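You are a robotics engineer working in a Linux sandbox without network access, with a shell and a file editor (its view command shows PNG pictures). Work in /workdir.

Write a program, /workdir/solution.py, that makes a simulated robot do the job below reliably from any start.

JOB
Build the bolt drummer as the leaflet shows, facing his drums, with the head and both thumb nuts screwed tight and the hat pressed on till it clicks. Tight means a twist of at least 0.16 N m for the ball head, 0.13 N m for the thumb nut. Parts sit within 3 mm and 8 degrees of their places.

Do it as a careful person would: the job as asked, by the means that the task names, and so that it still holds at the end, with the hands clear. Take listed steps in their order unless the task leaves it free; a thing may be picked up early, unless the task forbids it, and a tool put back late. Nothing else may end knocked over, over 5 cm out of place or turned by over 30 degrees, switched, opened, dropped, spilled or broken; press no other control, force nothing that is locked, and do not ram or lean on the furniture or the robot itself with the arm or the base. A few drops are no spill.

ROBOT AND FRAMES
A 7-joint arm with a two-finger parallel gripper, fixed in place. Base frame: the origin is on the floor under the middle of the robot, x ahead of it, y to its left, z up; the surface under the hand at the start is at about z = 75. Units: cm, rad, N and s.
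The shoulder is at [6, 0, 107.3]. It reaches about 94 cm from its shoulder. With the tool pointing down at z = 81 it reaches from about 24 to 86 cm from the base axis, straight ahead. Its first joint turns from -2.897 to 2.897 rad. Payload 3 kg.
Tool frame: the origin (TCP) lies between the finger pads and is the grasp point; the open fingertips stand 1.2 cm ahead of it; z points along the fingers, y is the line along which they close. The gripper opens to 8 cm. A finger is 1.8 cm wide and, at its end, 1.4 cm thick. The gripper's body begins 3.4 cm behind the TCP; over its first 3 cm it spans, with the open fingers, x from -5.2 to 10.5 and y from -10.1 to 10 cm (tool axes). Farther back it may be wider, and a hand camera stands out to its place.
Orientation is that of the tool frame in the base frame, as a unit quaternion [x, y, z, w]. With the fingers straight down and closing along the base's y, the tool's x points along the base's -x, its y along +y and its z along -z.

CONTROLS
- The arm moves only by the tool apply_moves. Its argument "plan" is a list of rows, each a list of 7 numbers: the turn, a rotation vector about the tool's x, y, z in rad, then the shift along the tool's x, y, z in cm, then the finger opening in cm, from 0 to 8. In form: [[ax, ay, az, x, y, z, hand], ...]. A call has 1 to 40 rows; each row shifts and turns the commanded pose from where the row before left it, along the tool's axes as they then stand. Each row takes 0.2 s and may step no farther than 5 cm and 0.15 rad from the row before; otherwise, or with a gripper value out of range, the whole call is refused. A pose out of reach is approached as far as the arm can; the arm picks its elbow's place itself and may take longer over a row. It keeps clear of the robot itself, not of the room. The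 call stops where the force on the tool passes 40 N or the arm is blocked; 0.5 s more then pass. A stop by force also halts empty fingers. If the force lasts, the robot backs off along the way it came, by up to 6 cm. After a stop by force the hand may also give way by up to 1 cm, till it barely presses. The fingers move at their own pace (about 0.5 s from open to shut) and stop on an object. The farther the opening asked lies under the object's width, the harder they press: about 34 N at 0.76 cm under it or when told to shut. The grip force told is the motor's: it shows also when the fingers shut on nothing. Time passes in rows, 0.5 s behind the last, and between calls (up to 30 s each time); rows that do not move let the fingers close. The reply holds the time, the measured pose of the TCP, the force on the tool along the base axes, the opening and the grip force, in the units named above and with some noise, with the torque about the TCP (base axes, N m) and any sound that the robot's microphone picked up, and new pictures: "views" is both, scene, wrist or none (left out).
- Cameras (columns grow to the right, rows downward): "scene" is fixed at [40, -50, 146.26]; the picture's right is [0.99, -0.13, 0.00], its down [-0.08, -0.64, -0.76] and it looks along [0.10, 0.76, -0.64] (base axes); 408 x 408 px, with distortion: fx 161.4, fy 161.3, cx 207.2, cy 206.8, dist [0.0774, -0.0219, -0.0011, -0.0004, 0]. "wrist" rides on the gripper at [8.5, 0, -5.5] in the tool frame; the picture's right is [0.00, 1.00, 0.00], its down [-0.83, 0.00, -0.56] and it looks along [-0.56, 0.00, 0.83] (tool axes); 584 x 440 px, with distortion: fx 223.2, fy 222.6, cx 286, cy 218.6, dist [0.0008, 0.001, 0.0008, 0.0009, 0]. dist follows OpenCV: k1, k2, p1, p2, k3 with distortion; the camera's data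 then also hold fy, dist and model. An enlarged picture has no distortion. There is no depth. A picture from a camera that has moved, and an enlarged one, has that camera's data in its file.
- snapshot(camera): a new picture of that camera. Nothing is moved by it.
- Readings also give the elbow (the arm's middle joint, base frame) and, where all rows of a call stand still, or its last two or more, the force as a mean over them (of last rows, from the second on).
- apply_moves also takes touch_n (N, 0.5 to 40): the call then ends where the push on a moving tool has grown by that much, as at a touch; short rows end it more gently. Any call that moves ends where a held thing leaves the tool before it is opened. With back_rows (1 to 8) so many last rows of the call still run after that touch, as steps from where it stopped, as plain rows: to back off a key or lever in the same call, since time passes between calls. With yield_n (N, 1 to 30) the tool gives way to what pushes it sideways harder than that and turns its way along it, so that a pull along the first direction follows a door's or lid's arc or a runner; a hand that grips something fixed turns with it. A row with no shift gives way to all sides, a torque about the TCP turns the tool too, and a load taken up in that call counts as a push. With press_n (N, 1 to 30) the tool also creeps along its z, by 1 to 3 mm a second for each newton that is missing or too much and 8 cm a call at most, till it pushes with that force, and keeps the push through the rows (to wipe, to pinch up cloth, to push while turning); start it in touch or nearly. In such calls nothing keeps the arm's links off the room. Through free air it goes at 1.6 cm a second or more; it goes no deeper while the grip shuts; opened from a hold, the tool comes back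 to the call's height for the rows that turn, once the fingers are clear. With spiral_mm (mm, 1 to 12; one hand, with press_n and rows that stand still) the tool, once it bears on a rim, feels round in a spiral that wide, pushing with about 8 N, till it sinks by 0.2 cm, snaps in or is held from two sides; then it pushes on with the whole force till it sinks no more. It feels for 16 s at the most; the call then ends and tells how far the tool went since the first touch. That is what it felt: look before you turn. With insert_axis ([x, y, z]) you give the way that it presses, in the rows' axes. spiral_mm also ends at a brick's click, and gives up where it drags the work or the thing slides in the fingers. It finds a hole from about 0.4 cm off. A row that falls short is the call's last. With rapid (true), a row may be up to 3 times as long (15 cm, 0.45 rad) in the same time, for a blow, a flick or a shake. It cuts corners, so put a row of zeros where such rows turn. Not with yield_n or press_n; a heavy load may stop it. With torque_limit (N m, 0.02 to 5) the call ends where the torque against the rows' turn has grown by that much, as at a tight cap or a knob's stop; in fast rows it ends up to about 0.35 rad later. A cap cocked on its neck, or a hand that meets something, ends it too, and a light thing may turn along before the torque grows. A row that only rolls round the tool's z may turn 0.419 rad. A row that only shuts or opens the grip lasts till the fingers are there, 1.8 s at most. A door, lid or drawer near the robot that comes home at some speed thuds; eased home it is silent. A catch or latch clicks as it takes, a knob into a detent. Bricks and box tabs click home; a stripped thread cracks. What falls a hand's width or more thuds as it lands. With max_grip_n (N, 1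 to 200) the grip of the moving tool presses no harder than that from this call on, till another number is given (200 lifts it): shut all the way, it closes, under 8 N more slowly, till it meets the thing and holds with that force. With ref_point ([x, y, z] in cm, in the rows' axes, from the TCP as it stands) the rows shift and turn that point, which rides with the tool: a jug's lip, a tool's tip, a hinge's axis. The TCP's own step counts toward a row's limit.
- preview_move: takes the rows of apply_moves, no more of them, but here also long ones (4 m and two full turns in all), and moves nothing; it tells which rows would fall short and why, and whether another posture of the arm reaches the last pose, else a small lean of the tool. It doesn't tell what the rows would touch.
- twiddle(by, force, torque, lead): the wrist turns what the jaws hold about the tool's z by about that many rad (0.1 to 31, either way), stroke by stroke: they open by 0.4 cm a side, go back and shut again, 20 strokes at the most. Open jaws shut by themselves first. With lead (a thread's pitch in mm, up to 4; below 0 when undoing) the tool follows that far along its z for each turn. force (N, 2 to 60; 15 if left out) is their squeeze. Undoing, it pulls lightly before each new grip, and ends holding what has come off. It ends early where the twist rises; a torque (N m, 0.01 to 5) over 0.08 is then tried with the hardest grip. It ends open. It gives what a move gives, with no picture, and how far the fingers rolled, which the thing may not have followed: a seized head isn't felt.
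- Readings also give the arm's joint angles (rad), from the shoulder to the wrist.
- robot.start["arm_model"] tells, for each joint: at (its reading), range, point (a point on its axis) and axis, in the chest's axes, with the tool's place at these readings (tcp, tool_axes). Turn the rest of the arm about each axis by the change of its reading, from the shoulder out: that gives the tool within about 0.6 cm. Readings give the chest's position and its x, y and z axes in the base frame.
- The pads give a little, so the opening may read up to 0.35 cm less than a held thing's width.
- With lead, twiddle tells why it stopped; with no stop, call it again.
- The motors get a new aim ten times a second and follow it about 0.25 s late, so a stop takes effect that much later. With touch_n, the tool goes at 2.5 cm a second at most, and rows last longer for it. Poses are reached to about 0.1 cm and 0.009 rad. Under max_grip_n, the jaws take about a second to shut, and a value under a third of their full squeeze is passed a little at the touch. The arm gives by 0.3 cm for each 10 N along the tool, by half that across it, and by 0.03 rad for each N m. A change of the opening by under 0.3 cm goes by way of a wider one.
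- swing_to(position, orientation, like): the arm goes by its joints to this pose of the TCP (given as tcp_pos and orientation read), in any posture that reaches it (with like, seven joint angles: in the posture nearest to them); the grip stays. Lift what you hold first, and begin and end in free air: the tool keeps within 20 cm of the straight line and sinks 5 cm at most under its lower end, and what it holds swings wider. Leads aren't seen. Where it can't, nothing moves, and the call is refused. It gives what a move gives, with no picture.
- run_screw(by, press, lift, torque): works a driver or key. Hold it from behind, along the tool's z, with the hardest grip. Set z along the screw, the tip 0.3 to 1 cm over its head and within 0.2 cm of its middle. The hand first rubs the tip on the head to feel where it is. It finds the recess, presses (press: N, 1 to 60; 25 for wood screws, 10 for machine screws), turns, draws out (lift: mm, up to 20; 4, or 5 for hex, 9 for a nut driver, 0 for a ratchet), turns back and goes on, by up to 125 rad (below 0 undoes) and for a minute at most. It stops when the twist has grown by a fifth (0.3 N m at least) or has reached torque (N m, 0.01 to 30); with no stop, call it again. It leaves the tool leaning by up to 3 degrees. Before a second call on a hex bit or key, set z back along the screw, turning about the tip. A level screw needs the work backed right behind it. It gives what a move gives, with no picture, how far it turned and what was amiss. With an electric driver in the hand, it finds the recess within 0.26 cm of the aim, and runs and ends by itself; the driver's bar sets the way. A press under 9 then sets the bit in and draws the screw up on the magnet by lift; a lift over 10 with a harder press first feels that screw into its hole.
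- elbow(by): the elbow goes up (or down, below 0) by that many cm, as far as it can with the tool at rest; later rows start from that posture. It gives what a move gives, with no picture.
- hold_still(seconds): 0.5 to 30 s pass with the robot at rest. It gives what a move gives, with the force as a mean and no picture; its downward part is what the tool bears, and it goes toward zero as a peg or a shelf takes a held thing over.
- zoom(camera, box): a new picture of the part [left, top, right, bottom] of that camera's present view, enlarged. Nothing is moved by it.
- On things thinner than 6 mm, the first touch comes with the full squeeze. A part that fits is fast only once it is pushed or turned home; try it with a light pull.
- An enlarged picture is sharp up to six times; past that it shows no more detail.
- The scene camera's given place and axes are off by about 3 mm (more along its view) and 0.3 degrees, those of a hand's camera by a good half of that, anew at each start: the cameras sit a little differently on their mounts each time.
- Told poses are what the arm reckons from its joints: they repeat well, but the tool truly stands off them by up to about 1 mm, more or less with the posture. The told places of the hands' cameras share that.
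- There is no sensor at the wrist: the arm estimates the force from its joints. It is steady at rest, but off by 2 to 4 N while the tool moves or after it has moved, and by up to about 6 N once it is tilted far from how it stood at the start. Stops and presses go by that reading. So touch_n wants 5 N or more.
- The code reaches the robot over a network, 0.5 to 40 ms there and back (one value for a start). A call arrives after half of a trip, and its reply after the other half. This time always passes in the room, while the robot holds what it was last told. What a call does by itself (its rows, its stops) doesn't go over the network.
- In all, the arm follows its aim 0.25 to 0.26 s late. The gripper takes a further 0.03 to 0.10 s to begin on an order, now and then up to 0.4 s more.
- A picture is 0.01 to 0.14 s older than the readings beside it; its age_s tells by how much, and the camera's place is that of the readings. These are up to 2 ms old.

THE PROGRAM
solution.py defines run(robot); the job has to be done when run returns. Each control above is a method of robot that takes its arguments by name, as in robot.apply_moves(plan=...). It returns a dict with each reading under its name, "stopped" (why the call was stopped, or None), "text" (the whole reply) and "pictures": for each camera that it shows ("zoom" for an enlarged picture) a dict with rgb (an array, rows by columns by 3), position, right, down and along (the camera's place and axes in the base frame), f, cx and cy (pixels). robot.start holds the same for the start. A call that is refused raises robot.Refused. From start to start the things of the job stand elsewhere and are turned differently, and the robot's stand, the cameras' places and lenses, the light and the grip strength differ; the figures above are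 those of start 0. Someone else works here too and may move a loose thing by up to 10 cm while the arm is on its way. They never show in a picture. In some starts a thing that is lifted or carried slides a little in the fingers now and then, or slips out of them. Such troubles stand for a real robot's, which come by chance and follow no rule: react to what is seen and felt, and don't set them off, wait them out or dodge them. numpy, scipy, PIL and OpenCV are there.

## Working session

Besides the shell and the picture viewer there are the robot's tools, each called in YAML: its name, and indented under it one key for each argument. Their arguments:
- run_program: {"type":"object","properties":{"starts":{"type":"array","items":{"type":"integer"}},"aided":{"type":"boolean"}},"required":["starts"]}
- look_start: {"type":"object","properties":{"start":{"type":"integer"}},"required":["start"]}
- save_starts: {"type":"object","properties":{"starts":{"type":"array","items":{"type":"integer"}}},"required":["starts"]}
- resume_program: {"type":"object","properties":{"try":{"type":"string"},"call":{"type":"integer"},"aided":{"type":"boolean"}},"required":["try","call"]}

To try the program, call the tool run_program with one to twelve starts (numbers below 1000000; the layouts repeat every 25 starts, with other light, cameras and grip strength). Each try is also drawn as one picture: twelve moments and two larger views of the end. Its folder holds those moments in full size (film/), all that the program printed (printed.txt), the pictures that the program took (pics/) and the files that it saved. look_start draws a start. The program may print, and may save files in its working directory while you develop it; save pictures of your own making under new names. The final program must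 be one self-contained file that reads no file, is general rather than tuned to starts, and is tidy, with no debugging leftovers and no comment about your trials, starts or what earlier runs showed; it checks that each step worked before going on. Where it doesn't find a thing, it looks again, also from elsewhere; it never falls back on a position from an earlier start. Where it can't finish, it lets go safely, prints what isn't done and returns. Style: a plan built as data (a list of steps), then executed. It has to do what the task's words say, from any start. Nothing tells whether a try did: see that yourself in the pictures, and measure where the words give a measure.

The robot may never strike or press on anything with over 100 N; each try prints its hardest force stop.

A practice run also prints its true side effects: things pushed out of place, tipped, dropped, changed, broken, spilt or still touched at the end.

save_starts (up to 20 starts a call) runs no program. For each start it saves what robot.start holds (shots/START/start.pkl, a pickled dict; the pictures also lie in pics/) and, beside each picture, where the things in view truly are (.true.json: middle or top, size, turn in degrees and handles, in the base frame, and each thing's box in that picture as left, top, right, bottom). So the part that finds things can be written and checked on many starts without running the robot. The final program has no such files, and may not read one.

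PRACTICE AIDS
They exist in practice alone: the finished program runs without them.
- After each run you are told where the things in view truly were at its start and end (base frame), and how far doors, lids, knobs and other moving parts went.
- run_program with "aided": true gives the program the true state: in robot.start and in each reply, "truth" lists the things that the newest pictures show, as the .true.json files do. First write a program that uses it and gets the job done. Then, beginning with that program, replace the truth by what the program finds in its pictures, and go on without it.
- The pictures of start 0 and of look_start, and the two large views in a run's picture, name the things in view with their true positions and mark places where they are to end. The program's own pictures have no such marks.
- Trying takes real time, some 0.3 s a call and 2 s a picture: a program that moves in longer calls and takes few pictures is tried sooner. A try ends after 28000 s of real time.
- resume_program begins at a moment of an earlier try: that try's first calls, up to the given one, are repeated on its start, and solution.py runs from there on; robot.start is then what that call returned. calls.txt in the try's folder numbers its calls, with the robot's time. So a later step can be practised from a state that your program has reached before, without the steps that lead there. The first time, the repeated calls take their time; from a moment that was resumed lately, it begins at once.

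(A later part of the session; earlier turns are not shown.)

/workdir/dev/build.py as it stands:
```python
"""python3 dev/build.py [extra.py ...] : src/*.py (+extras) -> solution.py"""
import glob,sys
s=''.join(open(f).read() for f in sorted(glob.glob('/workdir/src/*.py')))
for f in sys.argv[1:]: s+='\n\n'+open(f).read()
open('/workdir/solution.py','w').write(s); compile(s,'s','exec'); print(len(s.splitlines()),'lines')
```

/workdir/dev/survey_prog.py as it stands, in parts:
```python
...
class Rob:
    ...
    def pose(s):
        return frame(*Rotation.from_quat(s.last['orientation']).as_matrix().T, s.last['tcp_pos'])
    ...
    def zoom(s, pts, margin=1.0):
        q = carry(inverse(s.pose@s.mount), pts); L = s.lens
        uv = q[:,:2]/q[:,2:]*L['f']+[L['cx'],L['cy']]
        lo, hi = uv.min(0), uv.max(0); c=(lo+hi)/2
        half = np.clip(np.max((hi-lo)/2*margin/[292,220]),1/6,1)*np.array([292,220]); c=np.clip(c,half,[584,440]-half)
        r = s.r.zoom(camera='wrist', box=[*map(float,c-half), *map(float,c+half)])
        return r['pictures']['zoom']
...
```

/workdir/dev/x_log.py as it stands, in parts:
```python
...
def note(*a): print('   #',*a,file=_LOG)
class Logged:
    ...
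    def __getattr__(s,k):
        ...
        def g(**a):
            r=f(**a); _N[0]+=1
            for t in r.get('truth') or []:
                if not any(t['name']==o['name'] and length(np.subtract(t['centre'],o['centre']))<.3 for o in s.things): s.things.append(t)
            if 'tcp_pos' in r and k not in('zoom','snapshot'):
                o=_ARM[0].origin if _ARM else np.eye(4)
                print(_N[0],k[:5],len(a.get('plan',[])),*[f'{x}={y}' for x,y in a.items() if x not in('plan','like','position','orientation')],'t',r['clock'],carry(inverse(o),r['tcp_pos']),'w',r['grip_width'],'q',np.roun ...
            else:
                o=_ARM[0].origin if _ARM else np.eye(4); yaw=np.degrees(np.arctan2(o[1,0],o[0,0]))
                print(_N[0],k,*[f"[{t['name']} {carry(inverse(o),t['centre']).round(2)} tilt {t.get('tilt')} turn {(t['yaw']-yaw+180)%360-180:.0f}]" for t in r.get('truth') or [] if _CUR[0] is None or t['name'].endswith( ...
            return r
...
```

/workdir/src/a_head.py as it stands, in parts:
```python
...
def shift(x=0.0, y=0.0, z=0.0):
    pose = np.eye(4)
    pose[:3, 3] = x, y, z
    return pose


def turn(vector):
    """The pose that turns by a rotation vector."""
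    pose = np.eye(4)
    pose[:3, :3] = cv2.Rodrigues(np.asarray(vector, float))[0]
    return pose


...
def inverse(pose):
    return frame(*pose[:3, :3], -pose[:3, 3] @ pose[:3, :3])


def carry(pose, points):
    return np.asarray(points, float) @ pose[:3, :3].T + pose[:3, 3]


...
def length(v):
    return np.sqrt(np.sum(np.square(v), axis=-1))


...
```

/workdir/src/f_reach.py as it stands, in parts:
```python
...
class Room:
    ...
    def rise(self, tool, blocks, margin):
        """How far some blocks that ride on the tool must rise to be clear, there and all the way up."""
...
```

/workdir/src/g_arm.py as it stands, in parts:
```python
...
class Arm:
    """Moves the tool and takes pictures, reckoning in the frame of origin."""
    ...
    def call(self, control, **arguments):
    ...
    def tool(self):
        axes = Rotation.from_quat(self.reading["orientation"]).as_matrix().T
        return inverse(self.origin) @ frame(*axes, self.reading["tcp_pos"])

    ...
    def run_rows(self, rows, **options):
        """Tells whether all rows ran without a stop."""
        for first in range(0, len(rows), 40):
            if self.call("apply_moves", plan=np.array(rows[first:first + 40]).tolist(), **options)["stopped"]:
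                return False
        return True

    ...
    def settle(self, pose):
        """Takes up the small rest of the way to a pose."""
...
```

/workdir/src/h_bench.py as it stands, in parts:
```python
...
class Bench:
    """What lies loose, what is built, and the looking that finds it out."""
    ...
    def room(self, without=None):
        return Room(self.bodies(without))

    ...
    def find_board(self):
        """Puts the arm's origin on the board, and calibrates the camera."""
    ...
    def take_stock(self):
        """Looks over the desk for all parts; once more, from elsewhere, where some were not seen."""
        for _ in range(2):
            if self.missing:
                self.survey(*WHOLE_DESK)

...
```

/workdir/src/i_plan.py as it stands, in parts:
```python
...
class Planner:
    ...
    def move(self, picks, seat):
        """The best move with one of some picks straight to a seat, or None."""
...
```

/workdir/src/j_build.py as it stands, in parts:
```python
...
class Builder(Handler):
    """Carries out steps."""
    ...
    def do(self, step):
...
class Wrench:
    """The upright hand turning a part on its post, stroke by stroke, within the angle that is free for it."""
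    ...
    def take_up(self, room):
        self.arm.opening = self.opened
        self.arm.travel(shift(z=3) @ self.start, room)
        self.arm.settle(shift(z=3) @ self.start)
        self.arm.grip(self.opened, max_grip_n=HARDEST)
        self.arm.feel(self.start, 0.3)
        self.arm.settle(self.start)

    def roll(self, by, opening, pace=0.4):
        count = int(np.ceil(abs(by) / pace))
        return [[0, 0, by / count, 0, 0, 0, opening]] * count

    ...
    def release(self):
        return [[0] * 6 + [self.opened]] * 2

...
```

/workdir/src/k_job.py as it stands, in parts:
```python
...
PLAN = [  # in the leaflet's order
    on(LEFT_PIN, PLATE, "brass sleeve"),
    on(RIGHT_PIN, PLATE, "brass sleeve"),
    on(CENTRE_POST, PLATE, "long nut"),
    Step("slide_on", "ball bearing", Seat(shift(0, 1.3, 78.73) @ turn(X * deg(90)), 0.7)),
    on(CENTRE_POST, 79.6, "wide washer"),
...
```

```bash
cd /workdir; grep -h -c . runs/030_start*/log.txt | tr '\n' ' '; echo; for d in runs/030_start* runs/031_start*; do echo -n "$d: "; grep -h -E 'grip force|TWISTS (free|seated)' $d/log.txt | sed 's/   # //; s/TWISTS//' | tr -d ',' | tr '\n' ' ' | cut -c1-260; echo; done; sed -n 60,135p src/c_parts.py
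```

```text
1327 1283 1575 1333 1407 689 1261 1239 1156 1569 1012 703 
runs/030_start0: grip force 33.9  free [0 0 -1 1 3 0]  seated [10 -1 12 22 16 12 1 2 3 21] grip force 33.9  free [-1 -3 -2 -2 -5 1]  seated [11 10 3 1 14 15 17 2 8 -3] grip force 34.1 

runs/030_start13: grip force 34.2  free [2 0 1 0 -1 3]  seated [11 19 17 14 12 -2 9 20 12 6] grip force 34.2  free [0 -4 -2 -3 -2 0]  seated [7 12 17 15 10 13 1 13 10 14] grip force 34.2 

runs/030_start16: grip force 24.2 grip force 24.3 grip force 24.3  free [3 0 1 -5 0 3]  seated [11 16 7 -6 3 22 7 9 5 -6] grip force 24.3 grip force 24.3  free [-9 2 1 -2 -7 0]  seated [12 1 -4 -1 6 12 12 1 -2 -1] grip force 24.3 grip force 24.3 grip force 24.3 grip force 24.3 

runs/030_start18: grip force 37.8  free [4 3 0 2 -3 3]  seated [23 14 5 6 15 23 13 7 4 14] grip force 37.8  free [3 3 2 4 2 3]  seated [1 -1 4 7 4 1 8 9 7 16] grip force 37.8 

runs/030_start19: grip force 31.2 grip force 31.2  free [6 6 5 -5 11 -2]  seated [-3 11 20 20 17 2 4 8 28 18] grip force 31.2  free [-3 -3 -6 -2 -4 -2]  seated [18 23 11 4 5 16 25 13 -3 7] grip force 31.2 

runs/030_start2: 
runs/030_start22: grip force 43.3  free [0 -2 -7 -2 10 -2]  seated [19 23 18 11 9 20 18 13 39 7] grip force 43.3  free [-3 -2 -3 7 10 -13]  seated [25 28 13 26 22 36 17 19 30 15] grip force 43.3 

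runs/030_start3: grip force 34.9  free [-2 14 3 4 6 -11]  seated [17 3 -1 -2 33 22 16 8 -12 5] grip force 35.0  free [4 1 -14 -1 3 4]  seated [0 24 16 11 12 -13 24 14 23 27] grip force 35.0 grip force 35.0 

runs/030_start4: grip force 39.8 

runs/030_start5: grip force 35.1  free [-4 2 7 -6 2 3]  seated [17 12 6 5 24 22 12 12 -2 17] grip force 35.1 

runs/030_start8: 
runs/030_start9: 
runs/031_start10: 
runs/031_start11: 
runs/031_start12: 
runs/031_start14: 
runs/031_start15: 
runs/031_start17: 
runs/031_start2: 
runs/031_start20: 
runs/031_start6: 
runs/031_start7: 
runs/031_start8: 
runs/031_start9: 
        """The ways it may lie with that direction down on a level ground at height 0, its body over the origin."""
        lying = aligning(np.array(down, float), -Z)
        middle = carry(lying, Z * self.height / 2)
        lying = shift(-middle[0], -middle[1], -carry(lying, self.shape.skin)[:, 2].min()) @ lying
        repeats = self.sides if down[:2] == (0, 0) else 1 + (self.flips and down[2] == 0)
        count = int(np.ceil(min(16 * self.shape.radius, 36) / repeats)) if repeats else 1
        return [turn(Z * 2 * np.pi * i / (count * max(repeats, 1))) @ lying for i in range(count)]


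def mirrored(x, y, z):
    return (x, y, z), (-x, y, z)


def sleeve(inner, outer, height, bevel, **traits):
    return Kind(Shape(tube(inner, outer, height, bevel)), [Pinch(Z * (height - min(0.45, 0.35 * height)), X, 2 * outer)],
                [UP, SIDE], [Pinch(Z * height / 2, Z, height, 1)], flips=True, **traits)


def cymbal(radius):
    shape = Shape(Lathe((0.345, 0.3), (0.7, 0.3), (radius, 0), (radius, 0.15), (0.7, 0.44), (0.345, 0.46)))
    return Kind(shape, [Pinch(Z * 0.07, X, 2 * radius)], [UP, OVER], tips=((1, 0, -0.25),), warm=True)


def leg(side):
    hip, knee, ankle = (side * np.array(p) for p in ((0.45, -0.8, 0.6), (1.4, -3.01, 0.81), (1.7, -3.33, -2.55)))
    foot = Block(side * corners((1.45, 1.98), (-4.2, -3.05), (-2.96, -2.6)))
    return [Rod(hip, knee, 0.23), Rod(knee, ankle, 0.23), foot]


def drumming_arm(side):
    shoulder, elbow, hand, butt, tip = (side * np.array(p) for p in (
        (0.88, 0, 0.62), (2.6, -0.41, -0.99), (2.4, -2.6, -0.58), (2.24, -2.18, -0.39), (3.63, -5.14, -1.58)))
    return [Rod(shoulder, elbow, 0.195), Rod(elbow, hand, 0.195), Rod(shoulder, shoulder, 0.28),
            Rod(hand, hand, 0.31), Rod(butt, tip, 0.11)]


def limb_pinches(rods):
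    """Pinches across single rods."""
    return [Pinch(rod.a + share * (rod.b - rod.a), way, 2 * rod.radius, 1.5) for rod in rods for share in (0.3, 0.75)
            for way in ring(np.zeros(3), unit(rod.b - rod.a), 1, 0.35)[0][:9]]


LEGS, ARMS = both_sides(leg), both_sides(drumming_arm)
KIT = {
    "brass sleeve": sleeve(0.345, 0.6, 2.5, 0.03, warm=True),
    "steel sleeve": sleeve(0.345, 0.6, 4.6, 0.03),
    "tall sleeve": sleeve(0.345, 0.6, 6.6, 0.03),
    "coil spring": sleeve(0.45, 0.685, 3.0, 0.07),
    "felt washer": sleeve(0.345, 0.7, 0.8, 0, warm=True, squeeze=8),
    "wide washer": Kind(Shape(tube(0.44, 1.5, 0.25, 0)), [Pinch(Z * 0.12, X, 3.0)], [UP], flips=True),
    "small cymbal": cymbal(1.7),
    "large cymbal": cymbal(2.4),
    "thumb nut": Kind(
        Shape(Lathe((0.335, 0), (0.84, 0), (0.89, 0.15), (0.89, 0.95), (0.84, 1.1), (0.335, 1.1))),
        [Pinch(Z * 0.7, X, 1.78)], [UP, SIDE], flips=True),
    "long nut": Kind(
        Shape(hexagon(1.7, 3.0, deg(30)), bore=nut_bore(0.44, 3.0, 0.08)),
        [Pinch(Z * 2.55, X, 1.7), Pinch(Z * 2.55, Y, 1.96, 0.5), Pinch(Z * 1.5, Y, 1.96, 0.6)],
        [UP, SIDE], [Pinch((0.4, 0, 1.5), Z, 3.0, 1 + 3 * abs(skew), skew) for skew in deg([-24, -12, 0, 12, 24])]
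        + [Pinch(Z * 2.2, Y, 1.96, 1 + 3 * abs(skew), skew) for skew in deg([-31, -26, -14, 14, 26, 31])],
        sides=6, flips=True),
    "ball bearing": Kind(
        Shape(tube(0.85, 2.0, 1.2, 0.06), tube(1.2, 1.6, 1.2, 0)),
        [Pinch(Z * 0.6, X, 4.0)], [UP, SIDE], stands=(SIDE, (1, 0, 0.13)), flips=True),
    "copper drum": Kind(
        Shape(Lathe((0, 0), (1.33, 0), (1.33, 1.4), (1.39, 1.4), (1.39, 1.6), (0, 1.6))),
        [Pinch(Z * 1.1, X, 2.78)], [UP, SIDE, OVER], pale_top=True),
    "six-sided drum": Kind(
        Shape(hexagon(2.7, 1.4, deg(30)), Lathe((0, 1), (1.31, 1), (1.31, 1.6), (0, 1.6))),
        [Pinch(Z * 0.9, X, 2.7), Pinch(Z * 0.9, Y, 3.12, 0.6)], [UP, SIDE, OVER], sides=6),
    "leg nut": Kind(
        Shape(hexagon(1.9, 1.2, deg(30)), *LEGS, bore=nut_bore(0.44, 1.2, 0.08)),
        [Pinch(Z * 0.65, X, 1.9)], [(0, 0.75, -1), UP, (0, 0.33, -1), (0, 1.1, -1), (0, -0.1, 1)],
        [Pinch((0, -3.05, 0.4), X, 3.36, 0.6), Pinch((0, -3.6, -2.78), X, 3.96, 1), *limb_pinches(LEGS[:2] + LEGS[3:5])],
        stands=((0, 0.75, -1),), falls=(*mirrored(1, 0.18, 0.1), (0, -1, 0.28)), sides=1,
        tips=((0, 1, -0.3), *mirrored(0.55, 0.5, -0.66), (0, -0.6, -1), *mirrored(1, 0.1, 0.4))),
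```

```bash
cd /workdir; sed -i "s/turn {(t\['yaw'\]-yaw+180)%360-180:.0f}/turn {(t.get('yaw',0)-yaw+180)%360-180:.0f}/" dev/x_log.py; cat > dev/x_tight.py <<'E'
def run(robot):
    L=Logged(robot); arm=Arm(L); b=Builder(arm,Bench(arm,[s.name for s in PLAN]))
    b.bench.find_board(); b.bench.take_stock()
    for k in (8,13,19): b.do(PLAN[k])
    step=PLAN[19]; seat=step.seat; P=seat.pose[:3,3]
    w=Wrench(arm,b.bench.room(b.part),b.part,P[2]+step.thread.grip); w.take_up(b.bench.room())
    def yaw():
        r=L.zoom(camera='wrist',box=[200,150,380,330])
        ts=[t for t in r['truth'] if t['name']=='thumb nut' and length((carry(inverse(arm.origin),t['centre'])-P)[:2])<1]
        return ts[0]['yaw'] if ts else None
    def stroke(by,pace,**o):
        arm.run_rows([[0]*6+[w.shut]]*2+w.roll(by,w.shut,pace),**o); f=arm.reading['gripper_force']; st=arm.reading['stopped']; held=arm.reading['ft_torque'][2]
        arm.run_rows(w.release(),max_grip_n=200); d=held-arm.reading['ft_torque'][2]
        arm.opening=w.opened; arm.move(w.start); return f,round(d,2),bool(st)
    out=lambda *a:(print(*a),note('OUT',*a))
    out('yaw0',yaw(),'sector',round(w.angle,2))
    # sliding force
    arm.opening=w.opened; arm.move(shift(z=.5)@w.start); arm.move(shift(z=.45)@w.start); f0=arm.reading['ft_force'][2]
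    arm.run_rows([[0]*6+[w.shut]]*3); o=[]; z0=arm.tool[2,3]
    for i in range(8):
        arm.run_rows([[0]*5+[.07,w.shut]]*2); o.append(f"{arm.reading['ft_force'][2]-f0:.0f}@{z0-arm.tool[2,3]:.2f}")
        if z0-arm.tool[2,3]>.5 or arm.reading['stopped']: break
    out('grip',arm.reading['gripper_force'],'slide',*o)
    arm.run_rows(w.release()); arm.move(w.start); arm.settle(w.start)
    res=[]
    for T in (.13,.16,.2,.4,.4):
        r=arm.call('twiddle',by=0.6,torque=T,force=60); res.append(f"{T}:{'STOP' if 'rose' in r['text'] else 'no'}:{yaw()}")
        arm.opening=w.opened; arm.move(w.start)
    out('twiddle',*res)
    out('slow',stroke(1.0,.05),yaw(),'fast',stroke(2.0,.41),yaw(),stroke(2.0,.41),yaw())
    # undo, then grip series
    arm.move(w.start@turn(Z*2.0)); arm.run_rows([[0]*6+[w.shut]]*2+w.roll(-2.0,w.shut,.3)+w.release()); arm.move(w.start); out('undone',yaw())
    res=[]
    for g in (3,3,6,10,15,20,200,200):
        f,d,_=stroke(2.0,.3,max_grip_n=g); res.append(f'{f}N:{yaw()}')
    out('series',*res)
    res=[];X_=.2
    for i in range(8):
        _,_,st=stroke(1.0,.2,torque_limit=X_); res.append(f"{X_:.2f}{'+' if st else '-'}"); X_=max(X_+(1 if st else -1)*(.06 if i<3 else .03),.03)
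    out('loaded',*res,yaw())
    res=[];X_=.1; w.shut=w.opened
    for i in range(8):
        _,_,st=stroke(1.0,.2,torque_limit=X_); res.append(f"{X_:.2f}{'+' if st else '-'}"); X_=max(X_+(1 if st else -1)*(.04 if i<3 else .02),.02)
    out('free',*res)
    arm.rise(5)
E
python3 dev/build.py dev/x_log.py dev/x_trace.py dev/x_tight.py
```

```text
2295 lines
```

run_program:
  starts: [16,11,25,0,22]
  aided: true

```text
start 16: the program ran to its end; ended at 658 s after 341 calls; force stops 0; side effects: none; picture: runs/033_start16/film.png
truly, at the start (base frame, cm): long nut middle [41.6, 74.7, 76.5], turned 138.0 degrees; wide washer middle [52.7, 49.9, 76.9], turned -45.0 degrees; leg nut middle [30.3, 80.7, 76.1], turned 135.0 degrees; coil spring middle [56.6, 43.3, 77.1], turned 160.0 degrees; arm nut middle [44.9, 22.6, 77.1], turned -3.0 degrees; steel sleeve middle [47.0, 36.4, 77.9], turned -45.0 degrees; small cymbal middle [15.2, 74.6, 76.9], turned -45.0 degrees; felt washer middle [24.7, 53.7, 76.8], turned -45.0 degrees; small cymbal middle [61.5, 41.0, 76.9], turned -45.0 degrees; tall sleeve middle [21.6, 70.4, 78.9], turned -45.0 degrees; large cymbal middle [10.6, 67.2, 76.9], turned -45.0 degrees; brass sleeve middle [17.0, 61.7, 76.8], turned 33.0 degrees; brass sleeve middle [37.7, 27.2, 75.6], turned 134.0 degrees; copper drum middle [15.6, 51.7, 76.3], turned 133.0 degrees; six-sided drum middle [24.9, 47.2, 76.4], turned 179.0 degrees; ball bearing middle [30.3, 49.6, 77.6], turned -157.0 degrees
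truly, at the end (base frame, cm): long nut middle [41.6, 74.7, 76.5], turned 138.0 degrees; wide washer middle [52.7, 50.0, 76.9], turned -45.0 degrees; leg nut middle [30.3, 80.8, 76.1], turned 134.0 degrees; coil spring middle [56.6, 43.5, 77.1], turned 160.0 degrees; arm nut middle [44.9, 22.8, 77.1], turned -2.0 degrees; steel sleeve middle [47.0, 36.6, 77.9], turned -45.0 degrees; small cymbal middle [15.1, 74.8, 76.9], turned -45.0 degrees; felt washer middle [24.7, 53.9, 76.8], turned -45.0 degrees; tall sleeve middle [45.4, 52.1, 79.9], turned 176.0 degrees; large cymbal middle [45.4, 52.1, 83.1], turned 175.0 degrees; brass sleeve middle [37.7, 27.2, 75.6], turned 134.0 degrees; copper drum middle [15.5, 51.7, 76.2], turned 135.0 degrees; six-sided drum middle [24.9, 47.4, 76.4], turned 180.0 degrees; ball bearing middle [30.2, 49.8, 77.6], turned -157.0 degrees; ball head middle [32.0, 69.4, 77.1], turned 8.0 degrees; steel hat middle [48.9, 47.7, 76.2], turned 130.0 degrees
yaw0 None sector 2.95
grip 21.6 slide 2@0.01 4@0.01 8@0.01 10@0.01 12@0.10 13@0.18 12@0.30 15@0.30
twiddle 0.13:STOP:None 0.16:STOP:None 0.2:no:None 0.4:no:None 0.4:no:None
slow (21.1, 0.06, False) None fast (21.8, 0.06, False) None (21.8, 0.03, False) None
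undone None
series 2.1N:None 1.7N:None 5.8N:None 8.3N:None 13.4N:None 17.6N:None 21.6N:None 21.2N:None
loaded 0.20+ 0.26- 0.20+ 0.26- 0.23- 0.20+ 0.23- 0.20+ None
free 0.10- 0.06+ 0.10- 0.06- 0.04+ 0.06+ 0.08- 0.06+

start 11: the program ran to its end; ended at 637 s after 334 calls; force stops 0; side effects: none; picture: runs/033_start11/film.png
truly, at the start (base frame, cm): long nut middle [32.5, 67.6, 77.1], turned 122.0 degrees; wide washer middle [59.8, 42.8, 76.9], turned -45.0 degrees; leg nut middle [36.9, 75.5, 76.0], turned 30.0 degrees; coil spring middle [63.3, 38.3, 77.1], turned 133.0 degrees; arm nut middle [61.0, 26.3, 77.3], turned -45.0 degrees; steel sleeve middle [54.1, 29.3, 77.9], turned -45.0 degrees; small cymbal middle [22.3, 67.5, 76.9], turned -45.0 degrees; small cymbal middle [68.6, 33.9, 76.9], turned -45.0 degrees; tall sleeve middle [28.6, 63.3, 78.9], turned -45.0 degrees; large cymbal middle [17.7, 60.1, 76.9], turned -45.0 degrees; brass sleeve middle [52.8, 24.5, 76.8], turned 60.0 degrees; copper drum middle [39.4, 31.9, 76.4], turned 47.0 degrees; six-sided drum middle [21.5, 54.4, 76.4], turned -156.0 degrees; ball bearing middle [46.6, 22.5, 77.6], turned 109.0 degrees; ball head middle [44.2, 64.1, 77.1], turned -142.0 degrees; steel hat middle [57.1, 34.0, 76.2], turned 56.0 degrees
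truly, at the end (base frame, cm): long nut middle [32.5, 67.7, 77.1], turned 122.0 degrees; wide washer middle [59.7, 42.9, 76.9], turned -45.0 degrees; leg nut middle [36.9, 75.5, 76.0], turned 30.0 degrees; coil spring middle [63.3, 38.4, 77.1], turned 133.0 degrees; arm nut middle [61.0, 26.5, 77.3], turned -45.0 degrees; steel sleeve middle [54.1, 29.5, 77.9], turned -45.0 degrees; small cymbal middle [22.2, 67.6, 76.9], turned -45.0 degrees; felt washer middle [31.8, 46.8, 76.8], turned -45.0 degrees; tall sleeve middle [52.5, 45.1, 79.9], turned 176.0 degrees; large cymbal middle [52.5, 45.2, 83.1], turned -50.0 degrees; brass sleeve middle [52.8, 24.7, 76.8], turned 60.0 degrees; copper drum middle [39.4, 32.0, 76.4], turned 47.0 degrees; six-sided drum middle [21.5, 54.5, 76.4], turned -156.0 degrees; ball bearing middle [46.7, 22.6, 77.6], turned 109.0 degrees; ball head middle [44.2, 64.2, 77.1], turned -142.0 degrees; steel hat middle [57.1, 34.1, 76.2], turned 56.0 degrees
yaw0 None sector 2.95
grip 24.8 slide 4@0.00 6@0.00 8@0.00 12@0.00 12@0.08 13@0.24 14@0.26 18@0.27
twiddle 0.13:STOP:None 0.16:STOP:None 0.2:no:None 0.4:no:None 0.4:no:None
slow (27.0, 0.08, False) None fast (24.8, 0.01, False) None (24.6, 0.08, False) None
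undone None
series 4.5N:None 3.1N:None 4.7N:None 9.6N:None 13.8N:None 16.9N:None 24.0N:None 25.5N:None
loaded 0.20- 0.14+ 0.20- 0.14- 0.11+ 0.14+ 0.17- 0.14- None
free 0.10- 0.06- 0.02- 0.02- 0.02- 0.02- 0.02+ 0.04+

start 25: the program ran to its end; ended at 588 s after 315 calls; force stops 0; side effects: none; picture: runs/033_start25/film.png
truly, at the start (base frame, cm): wide washer middle [52.7, 35.7, 76.9], turned -45.0 degrees; leg nut middle [26.8, 73.3, 75.9], turned -142.0 degrees; coil spring middle [59.7, 32.7, 77.1], turned 103.0 degrees; arm nut middle [53.9, 19.3, 77.3], turned -45.0 degrees; steel sleeve middle [47.0, 22.3, 77.9], turned -45.0 degrees; small cymbal middle [61.5, 26.9, 76.9], turned -45.0 degrees; large cymbal middle [10.6, 53.0, 76.9], turned -45.0 degrees; copper drum middle [35.9, 11.3, 75.8], turned -153.0 degrees; ball bearing middle [24.5, 23.0, 75.6], turned 133.0 degrees; thumb nut middle [44.0, 28.3, 76.1], turned -145.0 degrees; thumb nut middle [51.4, 27.4, 76.1], turned -89.0 degrees; drummer leaflet middle [63.5, 46.5, 88.3], turned -45.0 degrees; kitchen scale tare button middle [78.4, 11.3, 76.9], slid to -0.0 (shut 0.0, open 0.2); steel plinth middle [38.5, 42.8, 81.1], turned -45.0 degrees; blue project board middle [35.0, 39.3, 77.3], turned -45.0 degrees; kitchen scale middle [80.6, 21.2, 75.9], turned -45.0 degrees
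truly, at the end (base frame, cm): long nut middle [36.4, 65.3, 76.5], turned 13.0 degrees; wide washer middle [52.7, 35.9, 76.9], turned -45.0 degrees; leg nut middle [26.8, 73.3, 75.9], turned -142.0 degrees; arm nut middle [53.9, 19.5, 77.3], turned -45.0 degrees; steel sleeve middle [47.1, 22.5, 77.9], turned -45.0 degrees; felt washer middle [24.7, 39.8, 76.8], turned -45.0 degrees; small cymbal middle [61.5, 27.1, 76.9], turned -45.0 degrees; tall sleeve middle [45.6, 38.0, 79.9], turned -72.0 degrees; large cymbal middle [45.7, 38.0, 83.1], turned -50.0 degrees; brass sleeve middle [33.5, 35.4, 76.8], turned -61.0 degrees; brass sleeve middle [15.5, 49.4, 76.8], turned -109.0 degrees; copper drum middle [35.9, 11.3, 75.8], turned -153.0 degrees; ball bearing middle [24.5, 23.0, 75.6], turned 133.0 degrees; ball head middle [40.9, 60.3, 76.5], turned -173.0 degrees; thumb nut middle [45.6, 38.0, 83.9], turned -178.0 degrees; thumb nut middle [51.4, 27.6, 76.1], turned -89.0 degrees
truly, parts that move: kitchen scale tare button slides from 0 (shut) to 2 (open) mm: -0 at the start, -0 to -0 on the way, -0 at the end; space key slides from 0 (shut) to 4 (open) mm: -0 at the start, -0 to -0 on the way, -0 at the end; v key slides from 0 (shut) to 4 (open) mm: -0 at the start, -0 to -0 on the way, -0 at the end; left alt key slides from 0 (shut) to 4 (open) mm: -0 at the start, -0 to -0 on the way, -0 at the end; left control key slides from 0 (shut) to 4 (open) mm: -0 at the start, -0 to -0 on the way, -0 at the end; system key slides from 0 (shut) to 4 (open) mm: -0 at the start, -0 to -0 on the way, -0 at the end; c key slides from 0 (shut) to 4 (open) mm: -0 at the start, -0 to -0 on the way, -0 at the end; x key slides from 0 (shut) to 4 (open) mm: -0 at the start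, -0 to -0 on the way, -0 at the end
yaw0 -172.0 sector 2.95
grip 24.1 slide 2@0.00 7@0.00 9@0.00 11@0.00 13@0.12 14@0.19 15@0.24 17@0.24
twiddle 0.13:STOP:-172.0 0.16:STOP:-173.0 0.2:no:-174.0 0.4:no:-174.0 0.4:no:-174.0
slow (24.9, -0.01, False) -175.0 fast (25.8, 0.01, False) -176.0 (24.4, -0.04, False) -176.0
undone -175.0
series 2.5N:-175.0 2.4N:-175.0 7.6N:-176.0 9.8N:-176.0 13.9N:-176.0 16.1N:-176.0 23.0N:-176.0 24.3N:-176.0
loaded 0.20- 0.14+ 0.20- 0.14+ 0.17+ 0.20+ 0.23+ 0.26- -178.0
free 0.10- 0.06- 0.02- 0.02+ 0.04- 0.02- 0.02+ 0.04-

start 0: the program ran to its end; ended at 585 s after 313 calls; force stops 0; side effects: none; picture: runs/033_start0/film.png
truly, at the start (base frame, cm): long nut middle [36.5, 65.3, 76.5], turned 12.0 degrees; wide washer middle [52.7, 35.7, 76.9], turned -45.0 degrees; leg nut middle [26.8, 73.3, 75.9], turned -142.0 degrees; coil spring middle [59.7, 32.7, 77.1], turned 103.0 degrees; arm nut middle [53.9, 19.3, 77.3], turned -45.0 degrees; small cymbal middle [15.2, 60.5, 76.9], turned -45.0 degrees; felt washer middle [24.7, 39.6, 76.8], turned -45.0 degrees; small cymbal middle [61.5, 26.9, 76.9], turned -45.0 degrees; tall sleeve middle [21.6, 56.2, 78.9], turned -45.0 degrees; large cymbal middle [10.6, 53.0, 76.9], turned -45.0 degrees; brass sleeve middle [33.5, 35.2, 76.8], turned -61.0 degrees; brass sleeve middle [15.6, 49.2, 76.8], turned -109.0 degrees; copper drum middle [35.9, 11.3, 75.8], turned -153.0 degrees; six-sided drum middle [7.8, 60.7, 76.3], turned -6.0 degrees; ball bearing middle [24.5, 23.0, 75.6], turned 133.0 degrees; ball head middle [40.9, 60.3, 76.5], turned -173.0 degrees
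truly, at the end (base frame, cm): long nut middle [36.5, 65.3, 76.5], turned 12.0 degrees; wide washer middle [52.7, 35.8, 76.9], turned -45.0 degrees; leg nut middle [26.8, 73.3, 75.9], turned -142.0 degrees; arm nut middle [53.9, 19.4, 77.3], turned -45.0 degrees; steel sleeve middle [47.1, 22.4, 77.9], turned -45.0 degrees; small cymbal middle [15.2, 60.6, 76.9], turned -45.0 degrees; felt washer middle [24.8, 39.7, 76.8], turned -45.0 degrees; tall sleeve middle [45.6, 38.2, 79.9], turned -92.0 degrees; large cymbal middle [45.6, 38.1, 83.1], turned -49.0 degrees; brass sleeve middle [33.5, 35.3, 76.8], turned -61.0 degrees; brass sleeve middle [15.6, 49.3, 76.8], turned -109.0 degrees; copper drum middle [35.9, 11.3, 75.8], turned -153.0 degrees; ball bearing middle [24.5, 23.0, 75.6], turned 133.0 degrees; ball head middle [40.9, 60.3, 76.5], turned -173.0 degrees; steel hat middle [26.3, 32.2, 76.2], turned 31.0 degrees; thumb nut middle [45.6, 38.1, 83.9], turned -177.0 degrees
yaw0 None sector 2.95
grip 30.6 slide 3@0.00 5@0.00 9@0.00 12@0.00 14@0.00 15@0.05 18@0.18 21@0.19
twiddle 0.13:STOP:None 0.16:STOP:None 0.2:STOP:None 0.4:no:None 0.4:no:None
slow (31.0, -0.05, False) None fast (32.2, -0.13, False) None (30.8, -0.04, False) None
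undone None
series 3.9N:None 3.5N:None 6.4N:None 8.8N:None 14.1N:None 20.8N:None 29.9N:None 30.8N:None
loaded 0.20+ 0.26- 0.20+ 0.26- 0.23- 0.20+ 0.23+ 0.26- None
free 0.10- 0.06+ 0.10- 0.06+ 0.08- 0.06+ 0.08- 0.06+

start 22: the program ran to its end; ended at 594 s after 309 calls; force stops 0; side effects: none; picture: runs/033_start22/film.png
truly, at the start (base frame, cm): long nut middle [52.0, 64.0, 76.5], turned -126.0 degrees; wide washer middle [66.8, 35.7, 76.9], turned -45.0 degrees; leg nut middle [38.0, 65.1, 76.5], turned -10.0 degrees; coil spring middle [71.4, 31.1, 77.1], turned -45.0 degrees; arm nut middle [65.3, 15.3, 77.6], turned -66.0 degrees; steel sleeve middle [61.2, 22.3, 77.9], turned -45.0 degrees; small cymbal middle [29.3, 60.5, 76.9], turned -45.0 degrees; felt washer middle [38.9, 39.6, 76.8], turned -45.0 degrees; small cymbal middle [75.7, 26.9, 76.9], turned -45.0 degrees; tall sleeve middle [35.7, 56.2, 78.9], turned -45.0 degrees; large cymbal middle [24.7, 53.0, 76.9], turned -45.0 degrees; brass sleeve middle [39.0, 57.6, 76.8], turned -153.0 degrees; brass sleeve middle [30.8, 35.6, 76.2], turned 7.0 degrees; copper drum middle [35.1, 31.9, 76.2], turned -26.0 degrees; six-sided drum middle [33.7, 51.8, 76.4], turned 23.0 degrees; ball bearing middle [44.4, 19.5, 77.0], turned -8.0 degrees
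truly, at the end (base frame, cm): long nut middle [52.0, 64.0, 76.5], turned -126.0 degrees; wide washer middle [66.9, 35.8, 76.9], turned -45.0 degrees; leg nut middle [38.0, 65.2, 76.5], turned -10.0 degrees; arm nut middle [65.4, 15.4, 77.6], turned -66.0 degrees; steel sleeve middle [61.3, 22.4, 77.9], turned -45.0 degrees; felt washer middle [39.0, 39.7, 76.8], turned -45.0 degrees; tall sleeve middle [61.1, 34.9, 79.9], turned -37.0 degrees; large cymbal middle [61.1, 34.9, 83.1], turned -113.0 degrees; brass sleeve middle [39.0, 57.7, 76.8], turned -153.0 degrees; copper drum middle [35.1, 31.8, 76.2], turned -26.0 degrees; six-sided drum middle [33.8, 51.9, 76.4], turned 23.0 degrees; ball bearing middle [44.4, 19.5, 77.0], turned -8.0 degrees; ball head middle [44.7, 54.7, 77.1], turned 128.0 degrees; steel hat middle [62.0, 30.8, 76.2], turned -45.0 degrees; thumb nut middle [53.0, 19.0, 76.1], turned 133.0 degrees; thumb nut middle [61.1, 34.9, 83.9], turned -98.0 degrees
yaw0 None sector 2.95
grip 37.3 slide 2@0.00 6@0.00 8@0.00 12@0.00 13@0.00 15@0.00 19@0.01 20@0.01
twiddle 0.13:STOP:None 0.16:STOP:None 0.2:STOP:None 0.4:no:None 0.4:no:None
slow (40.2, 0.14, False) None fast (42.0, 0.13, False) None (0.0, 0.02, True) None
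undone None
series 0.0N:None 0.1N:None 0.1N:None 0.0N:None 0.0N:None 0.1N:None 0.1N:None 0.0N:None
loaded 0.20- 0.14+ 0.20- 0.14- 0.11- 0.08+ 0.11+ 0.14- None
free 0.10+ 0.14+ 0.18- 0.14- 0.12- 0.10+ 0.12+ 0.14-
```

```bash
cd /workdir; awk '/OUT grip/{on=1} on' runs/033_start22/log.txt | sed -E 's/ q \[([^]]*)\]/ q[\1]/; s/  +/ /g' | cut -c1-230 | head -48
```

```text
 # OUT grip 37.3 slide 2@0.00 6@0.00 8@0.00 12@0.00 13@0.00 15@0.00 19@0.01 20@0.01
191 apply 2 t 365.2 [ 8.34 6.56 85.2 ] w 2.34 q[ 0.6 0.6 0. 1.8 -0. 0.7 -2.2] f [-0. 2. -1.] tz 0.09 
192 apply 2 t 366.1 [ 8.23 6.68 84.41] w 2.39 q[ 0.6 0.6 0. 1.8 -0. 0.7 -2.2] f [-1. -3. 17.] tz 0.05 
193 apply 2 t 367.0 [ 8.23 6.65 84.43] w 2.37 q[ 0.6 0.6 0. 1.8 -0. 0.7 -2.2] f [ 6. 0. 10.] tz 0.15 
194 apply 2 t 367.9 [ 8.14 6.42 84.45] w 2.34 q[ 0.6 0.6 0. 1.8 -0. 0.7 -2.2] f [ 2. -0. 1.] tz -0.01 
195 apply 2 t 368.9 [ 8.22 6.61 84.75] w 2.34 q[ 0.6 0.6 0. 1.8 -0. 0.7 -2.2] f [-0. -1. -1.] tz -0.16 
196 apply 2 t 369.8 [ 8.27 6.53 84.75] w 2.34 q[ 0.6 0.6 0. 1.8 -0. 0.7 -2.2] f [ 2. 1. -0.] tz 0.17 
197 twidd 0 by=0.6 torque=0.13 force=60 t 381.1 [ 8.25 6.54 84.74] w 2.68 q[ 0.6 0.6 0. 1.8 -0. 0.7 -2.2] f [-0. 1. -0.] tz 0.02 the twist at the wrist rose to the torque asked for
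198 zoom
199 apply 2 t 382.0 [ 8.25 6.54 84.75] w 2.37 q[ 0.6 0.6 0. 1.8 -0. 0.7 -2.2] f [-0. 1. 0.] tz 0.04 
200 twidd 0 by=0.6 torque=0.16 force=60 t 393.0 [ 8.24 6.53 84.75] w 2.78 q[ 0.6 0.6 0. 1.8 -0. 0.7 -2.2] f [2. 0. 1.] tz 0.11 the twist at the wrist rose to the torque asked for
201 zoom
202 apply 2 t 394.0 [ 8.24 6.53 84.75] w 2.37 q[ 0.6 0.6 0. 1.8 -0. 0.7 -2.2] f [3. 0. 1.] tz 0.11 
203 twidd 0 by=0.6 torque=0.2 force=60 t 405.3 [ 8.25 6.54 84.75] w 2.68 q[ 0.6 0.6 0.1 1.8 -0. 0.7 -2.2] f [ 2. 1. -2.] tz 0.15 the twist at the wrist rose to the torque asked for
204 zoom
205 apply 2 t 406.8 [ 8.23 6.54 84.76] w 2.42 q[ 0.6 0.6 0.1 1.8 -0.1 0.7 -2.2] f [-1. 2. -1.] tz 0.03 
206 twidd 0 by=0.6 torque=0.4 force=60 t 413.4 [ 8.24 6.61 84.82] w 2.68 q[ 0.5 0.6 0.2 1.8 -0.1 0.7 -1.6] f [ 1. 2. -1.] tz 0.21 
207 zoom
208 apply 6 t 415.1 [ 8.31 6.52 84.76] w 2.37 q[ 0.4 0.6 0.3 1.8 -0.2 0.8 -2.1] f [2. 0. 2.] tz 0.24 
209 twidd 0 by=0.6 torque=0.4 force=60 t 420.8 [ 8.24 6.57 84.77] w 2.68 q[ 0.4 0.6 0.3 1.8 -0.2 0.8 -1.5] f [-2. -2. 0.] tz 0.2 
210 zoom
211 apply 6 t 422.6 [ 8.26 6.59 84.8 ] w 2.37 q[ 0.3 0.7 0.4 1.8 -0.3 0.8 -2.1] f [-0. 1. 0.] tz 0.07 
 # OUT twiddle 0.13:STOP:None 0.16:STOP:None 0.2:STOP:None 0.4:no:None 0.4:no:None
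212 apply 22 t 427.7 [ 8.28 6.6 84.81] w 1.66 q[ 0.4 0.6 0.2 1.8 -0.2 0.7 -1.2] f [ 1. -0. 0.] tz 0.35 
213 apply 2 max_grip_n=200 t 429.1 [ 8.25 6.55 84.78] w 2.37 q[ 0.4 0.6 0.2 1.8 -0.2 0.7 -1.1] f [-1. 1. 0.] tz 0.21 
214 apply 9 t 431.4 [ 8.21 6.56 84.74] w 2.37 q[ 0.3 0.7 0.4 1.8 -0.3 0.8 -2. ] f [ 1. -1. -2.] tz 0.26 
215 zoom
216 apply 7 t 433.6 [ 8.47 6.56 84.78] w 1.69 q[ 0.6 0.6 0. 1.8 -0. 0.7 -0.2] f [ 4. -2. 1.] tz 0.15 
217 apply 2 max_grip_n=200 t 435.0 [ 8.48 6.56 84.78] w 2.39 q[ 0.6 0.6 0. 1.8 -0. 0.7 -0.2] f [ 1. 0. -1.] tz 0.02 
218 apply 16 t 438.7 [ 8.02 6.53 84.81] w 2.39 q[ 0.2 0.7 0.4 1.8 -0.4 0.8 -2. ] f [-0. -1. -2.] tz 0.09 
219 zoom
220 apply 7 t 441.3 [ 8.12 6.68 84.91] w 0.75 q[ 0.6 0.6 0. 1.8 -0. 0.7 -0.2] f [ 0. 2. -1.] tz 0.01 stopped in row 7: the held thing left the tool; the commanded pose is now the measured one
221 apply 2 max_grip_n=200 t 442.4 [ 8.13 6.67 84.91] w 2.37 q[ 0.6 0.6 0. 1.8 -0. 0.7 -0.2] f [-2. 2. -2.] tz -0.01 
222 apply 16 t 446.2 [ 7.63 6.37 85.11] w 2.39 q[ 0.2 0.7 0.4 1.8 -0.4 0.8 -2. ] f [-14. 3. 9.] tz -0.18 
223 zoom
 # OUT slow (40.2, 0.14, False) None fast (42.0, 0.13, False) None (0.0, 0.02, True) None
224 apply 16 t 449.9 [ 8.88 6.95 84.56] w 2.37 q[ 0.6 0.6 0. 1.8 -0. 0.7 -0.2] f [3. 4. 1.] tz 0.33 
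225 apply 11 t 453.0 [ 8.35 6.7 84.61] w 2.34 q[ 0.2 0.7 0.4 1.8 -0.4 0.8 -2. ] f [-9. 5. 3.] tz -0.07 
226 apply 2 t 453.9 [ 8.35 6.64 84.62] w 2.31 q[ 0.2 0.7 0.4 1.8 -0.4 0.8 -2. ] f [-3. 6. 0.] tz 0.14 
227 zoom
 # OUT undone None
228 apply 9 max_grip_n=3 t 457.1 [ 8.72 6.78 84.87] w 0.75 q[ 0.6 0.6 0. 1.8 -0. 0.7 -0.2] f [4. 6. 0.] tz 0.09 
229 apply 2 max_grip_n=200 t 458.8 [ 8.5 6.83 84.87] w 2.29 q[ 0.6 0.6 0. 1.8 -0. 0.7 -0.2] f [-1. 4. -1.] tz -0.1 
230 apply 16 t 462.5 [ 8.4 6.37 84.52] w 2.34 q[ 0.2 0.7 0.4 1.8 -0.4 0.8 -2. ] f [-0. 1. 1.] tz 0.18 
231 zoom
232 apply 9 max_grip_n=3 t 465.6 [ 8.38 6.35 84.54] w 0.78 q[ 0.6 0.6 0.1 1.8 -0. 0.7 -0.2] f [ 0. -2. -2.] tz 0.08 
233 apply 2 max_grip_n=200 t 466.8 [ 8.18 6.45 84.5 ] w 2.31 q[ 0.6 0.6 0.1 1.8 -0. 0.7 -0.2] f [-3. 3. 0.] tz 0.07 
234 apply 16 t 470.5 [ 8.49 6.48 84.84] w 2.37 q[ 0.2 0.7 0.4 1.8 -0.4 0.8 -2. ] f [-1. 1. -1.] tz 0.1 
```

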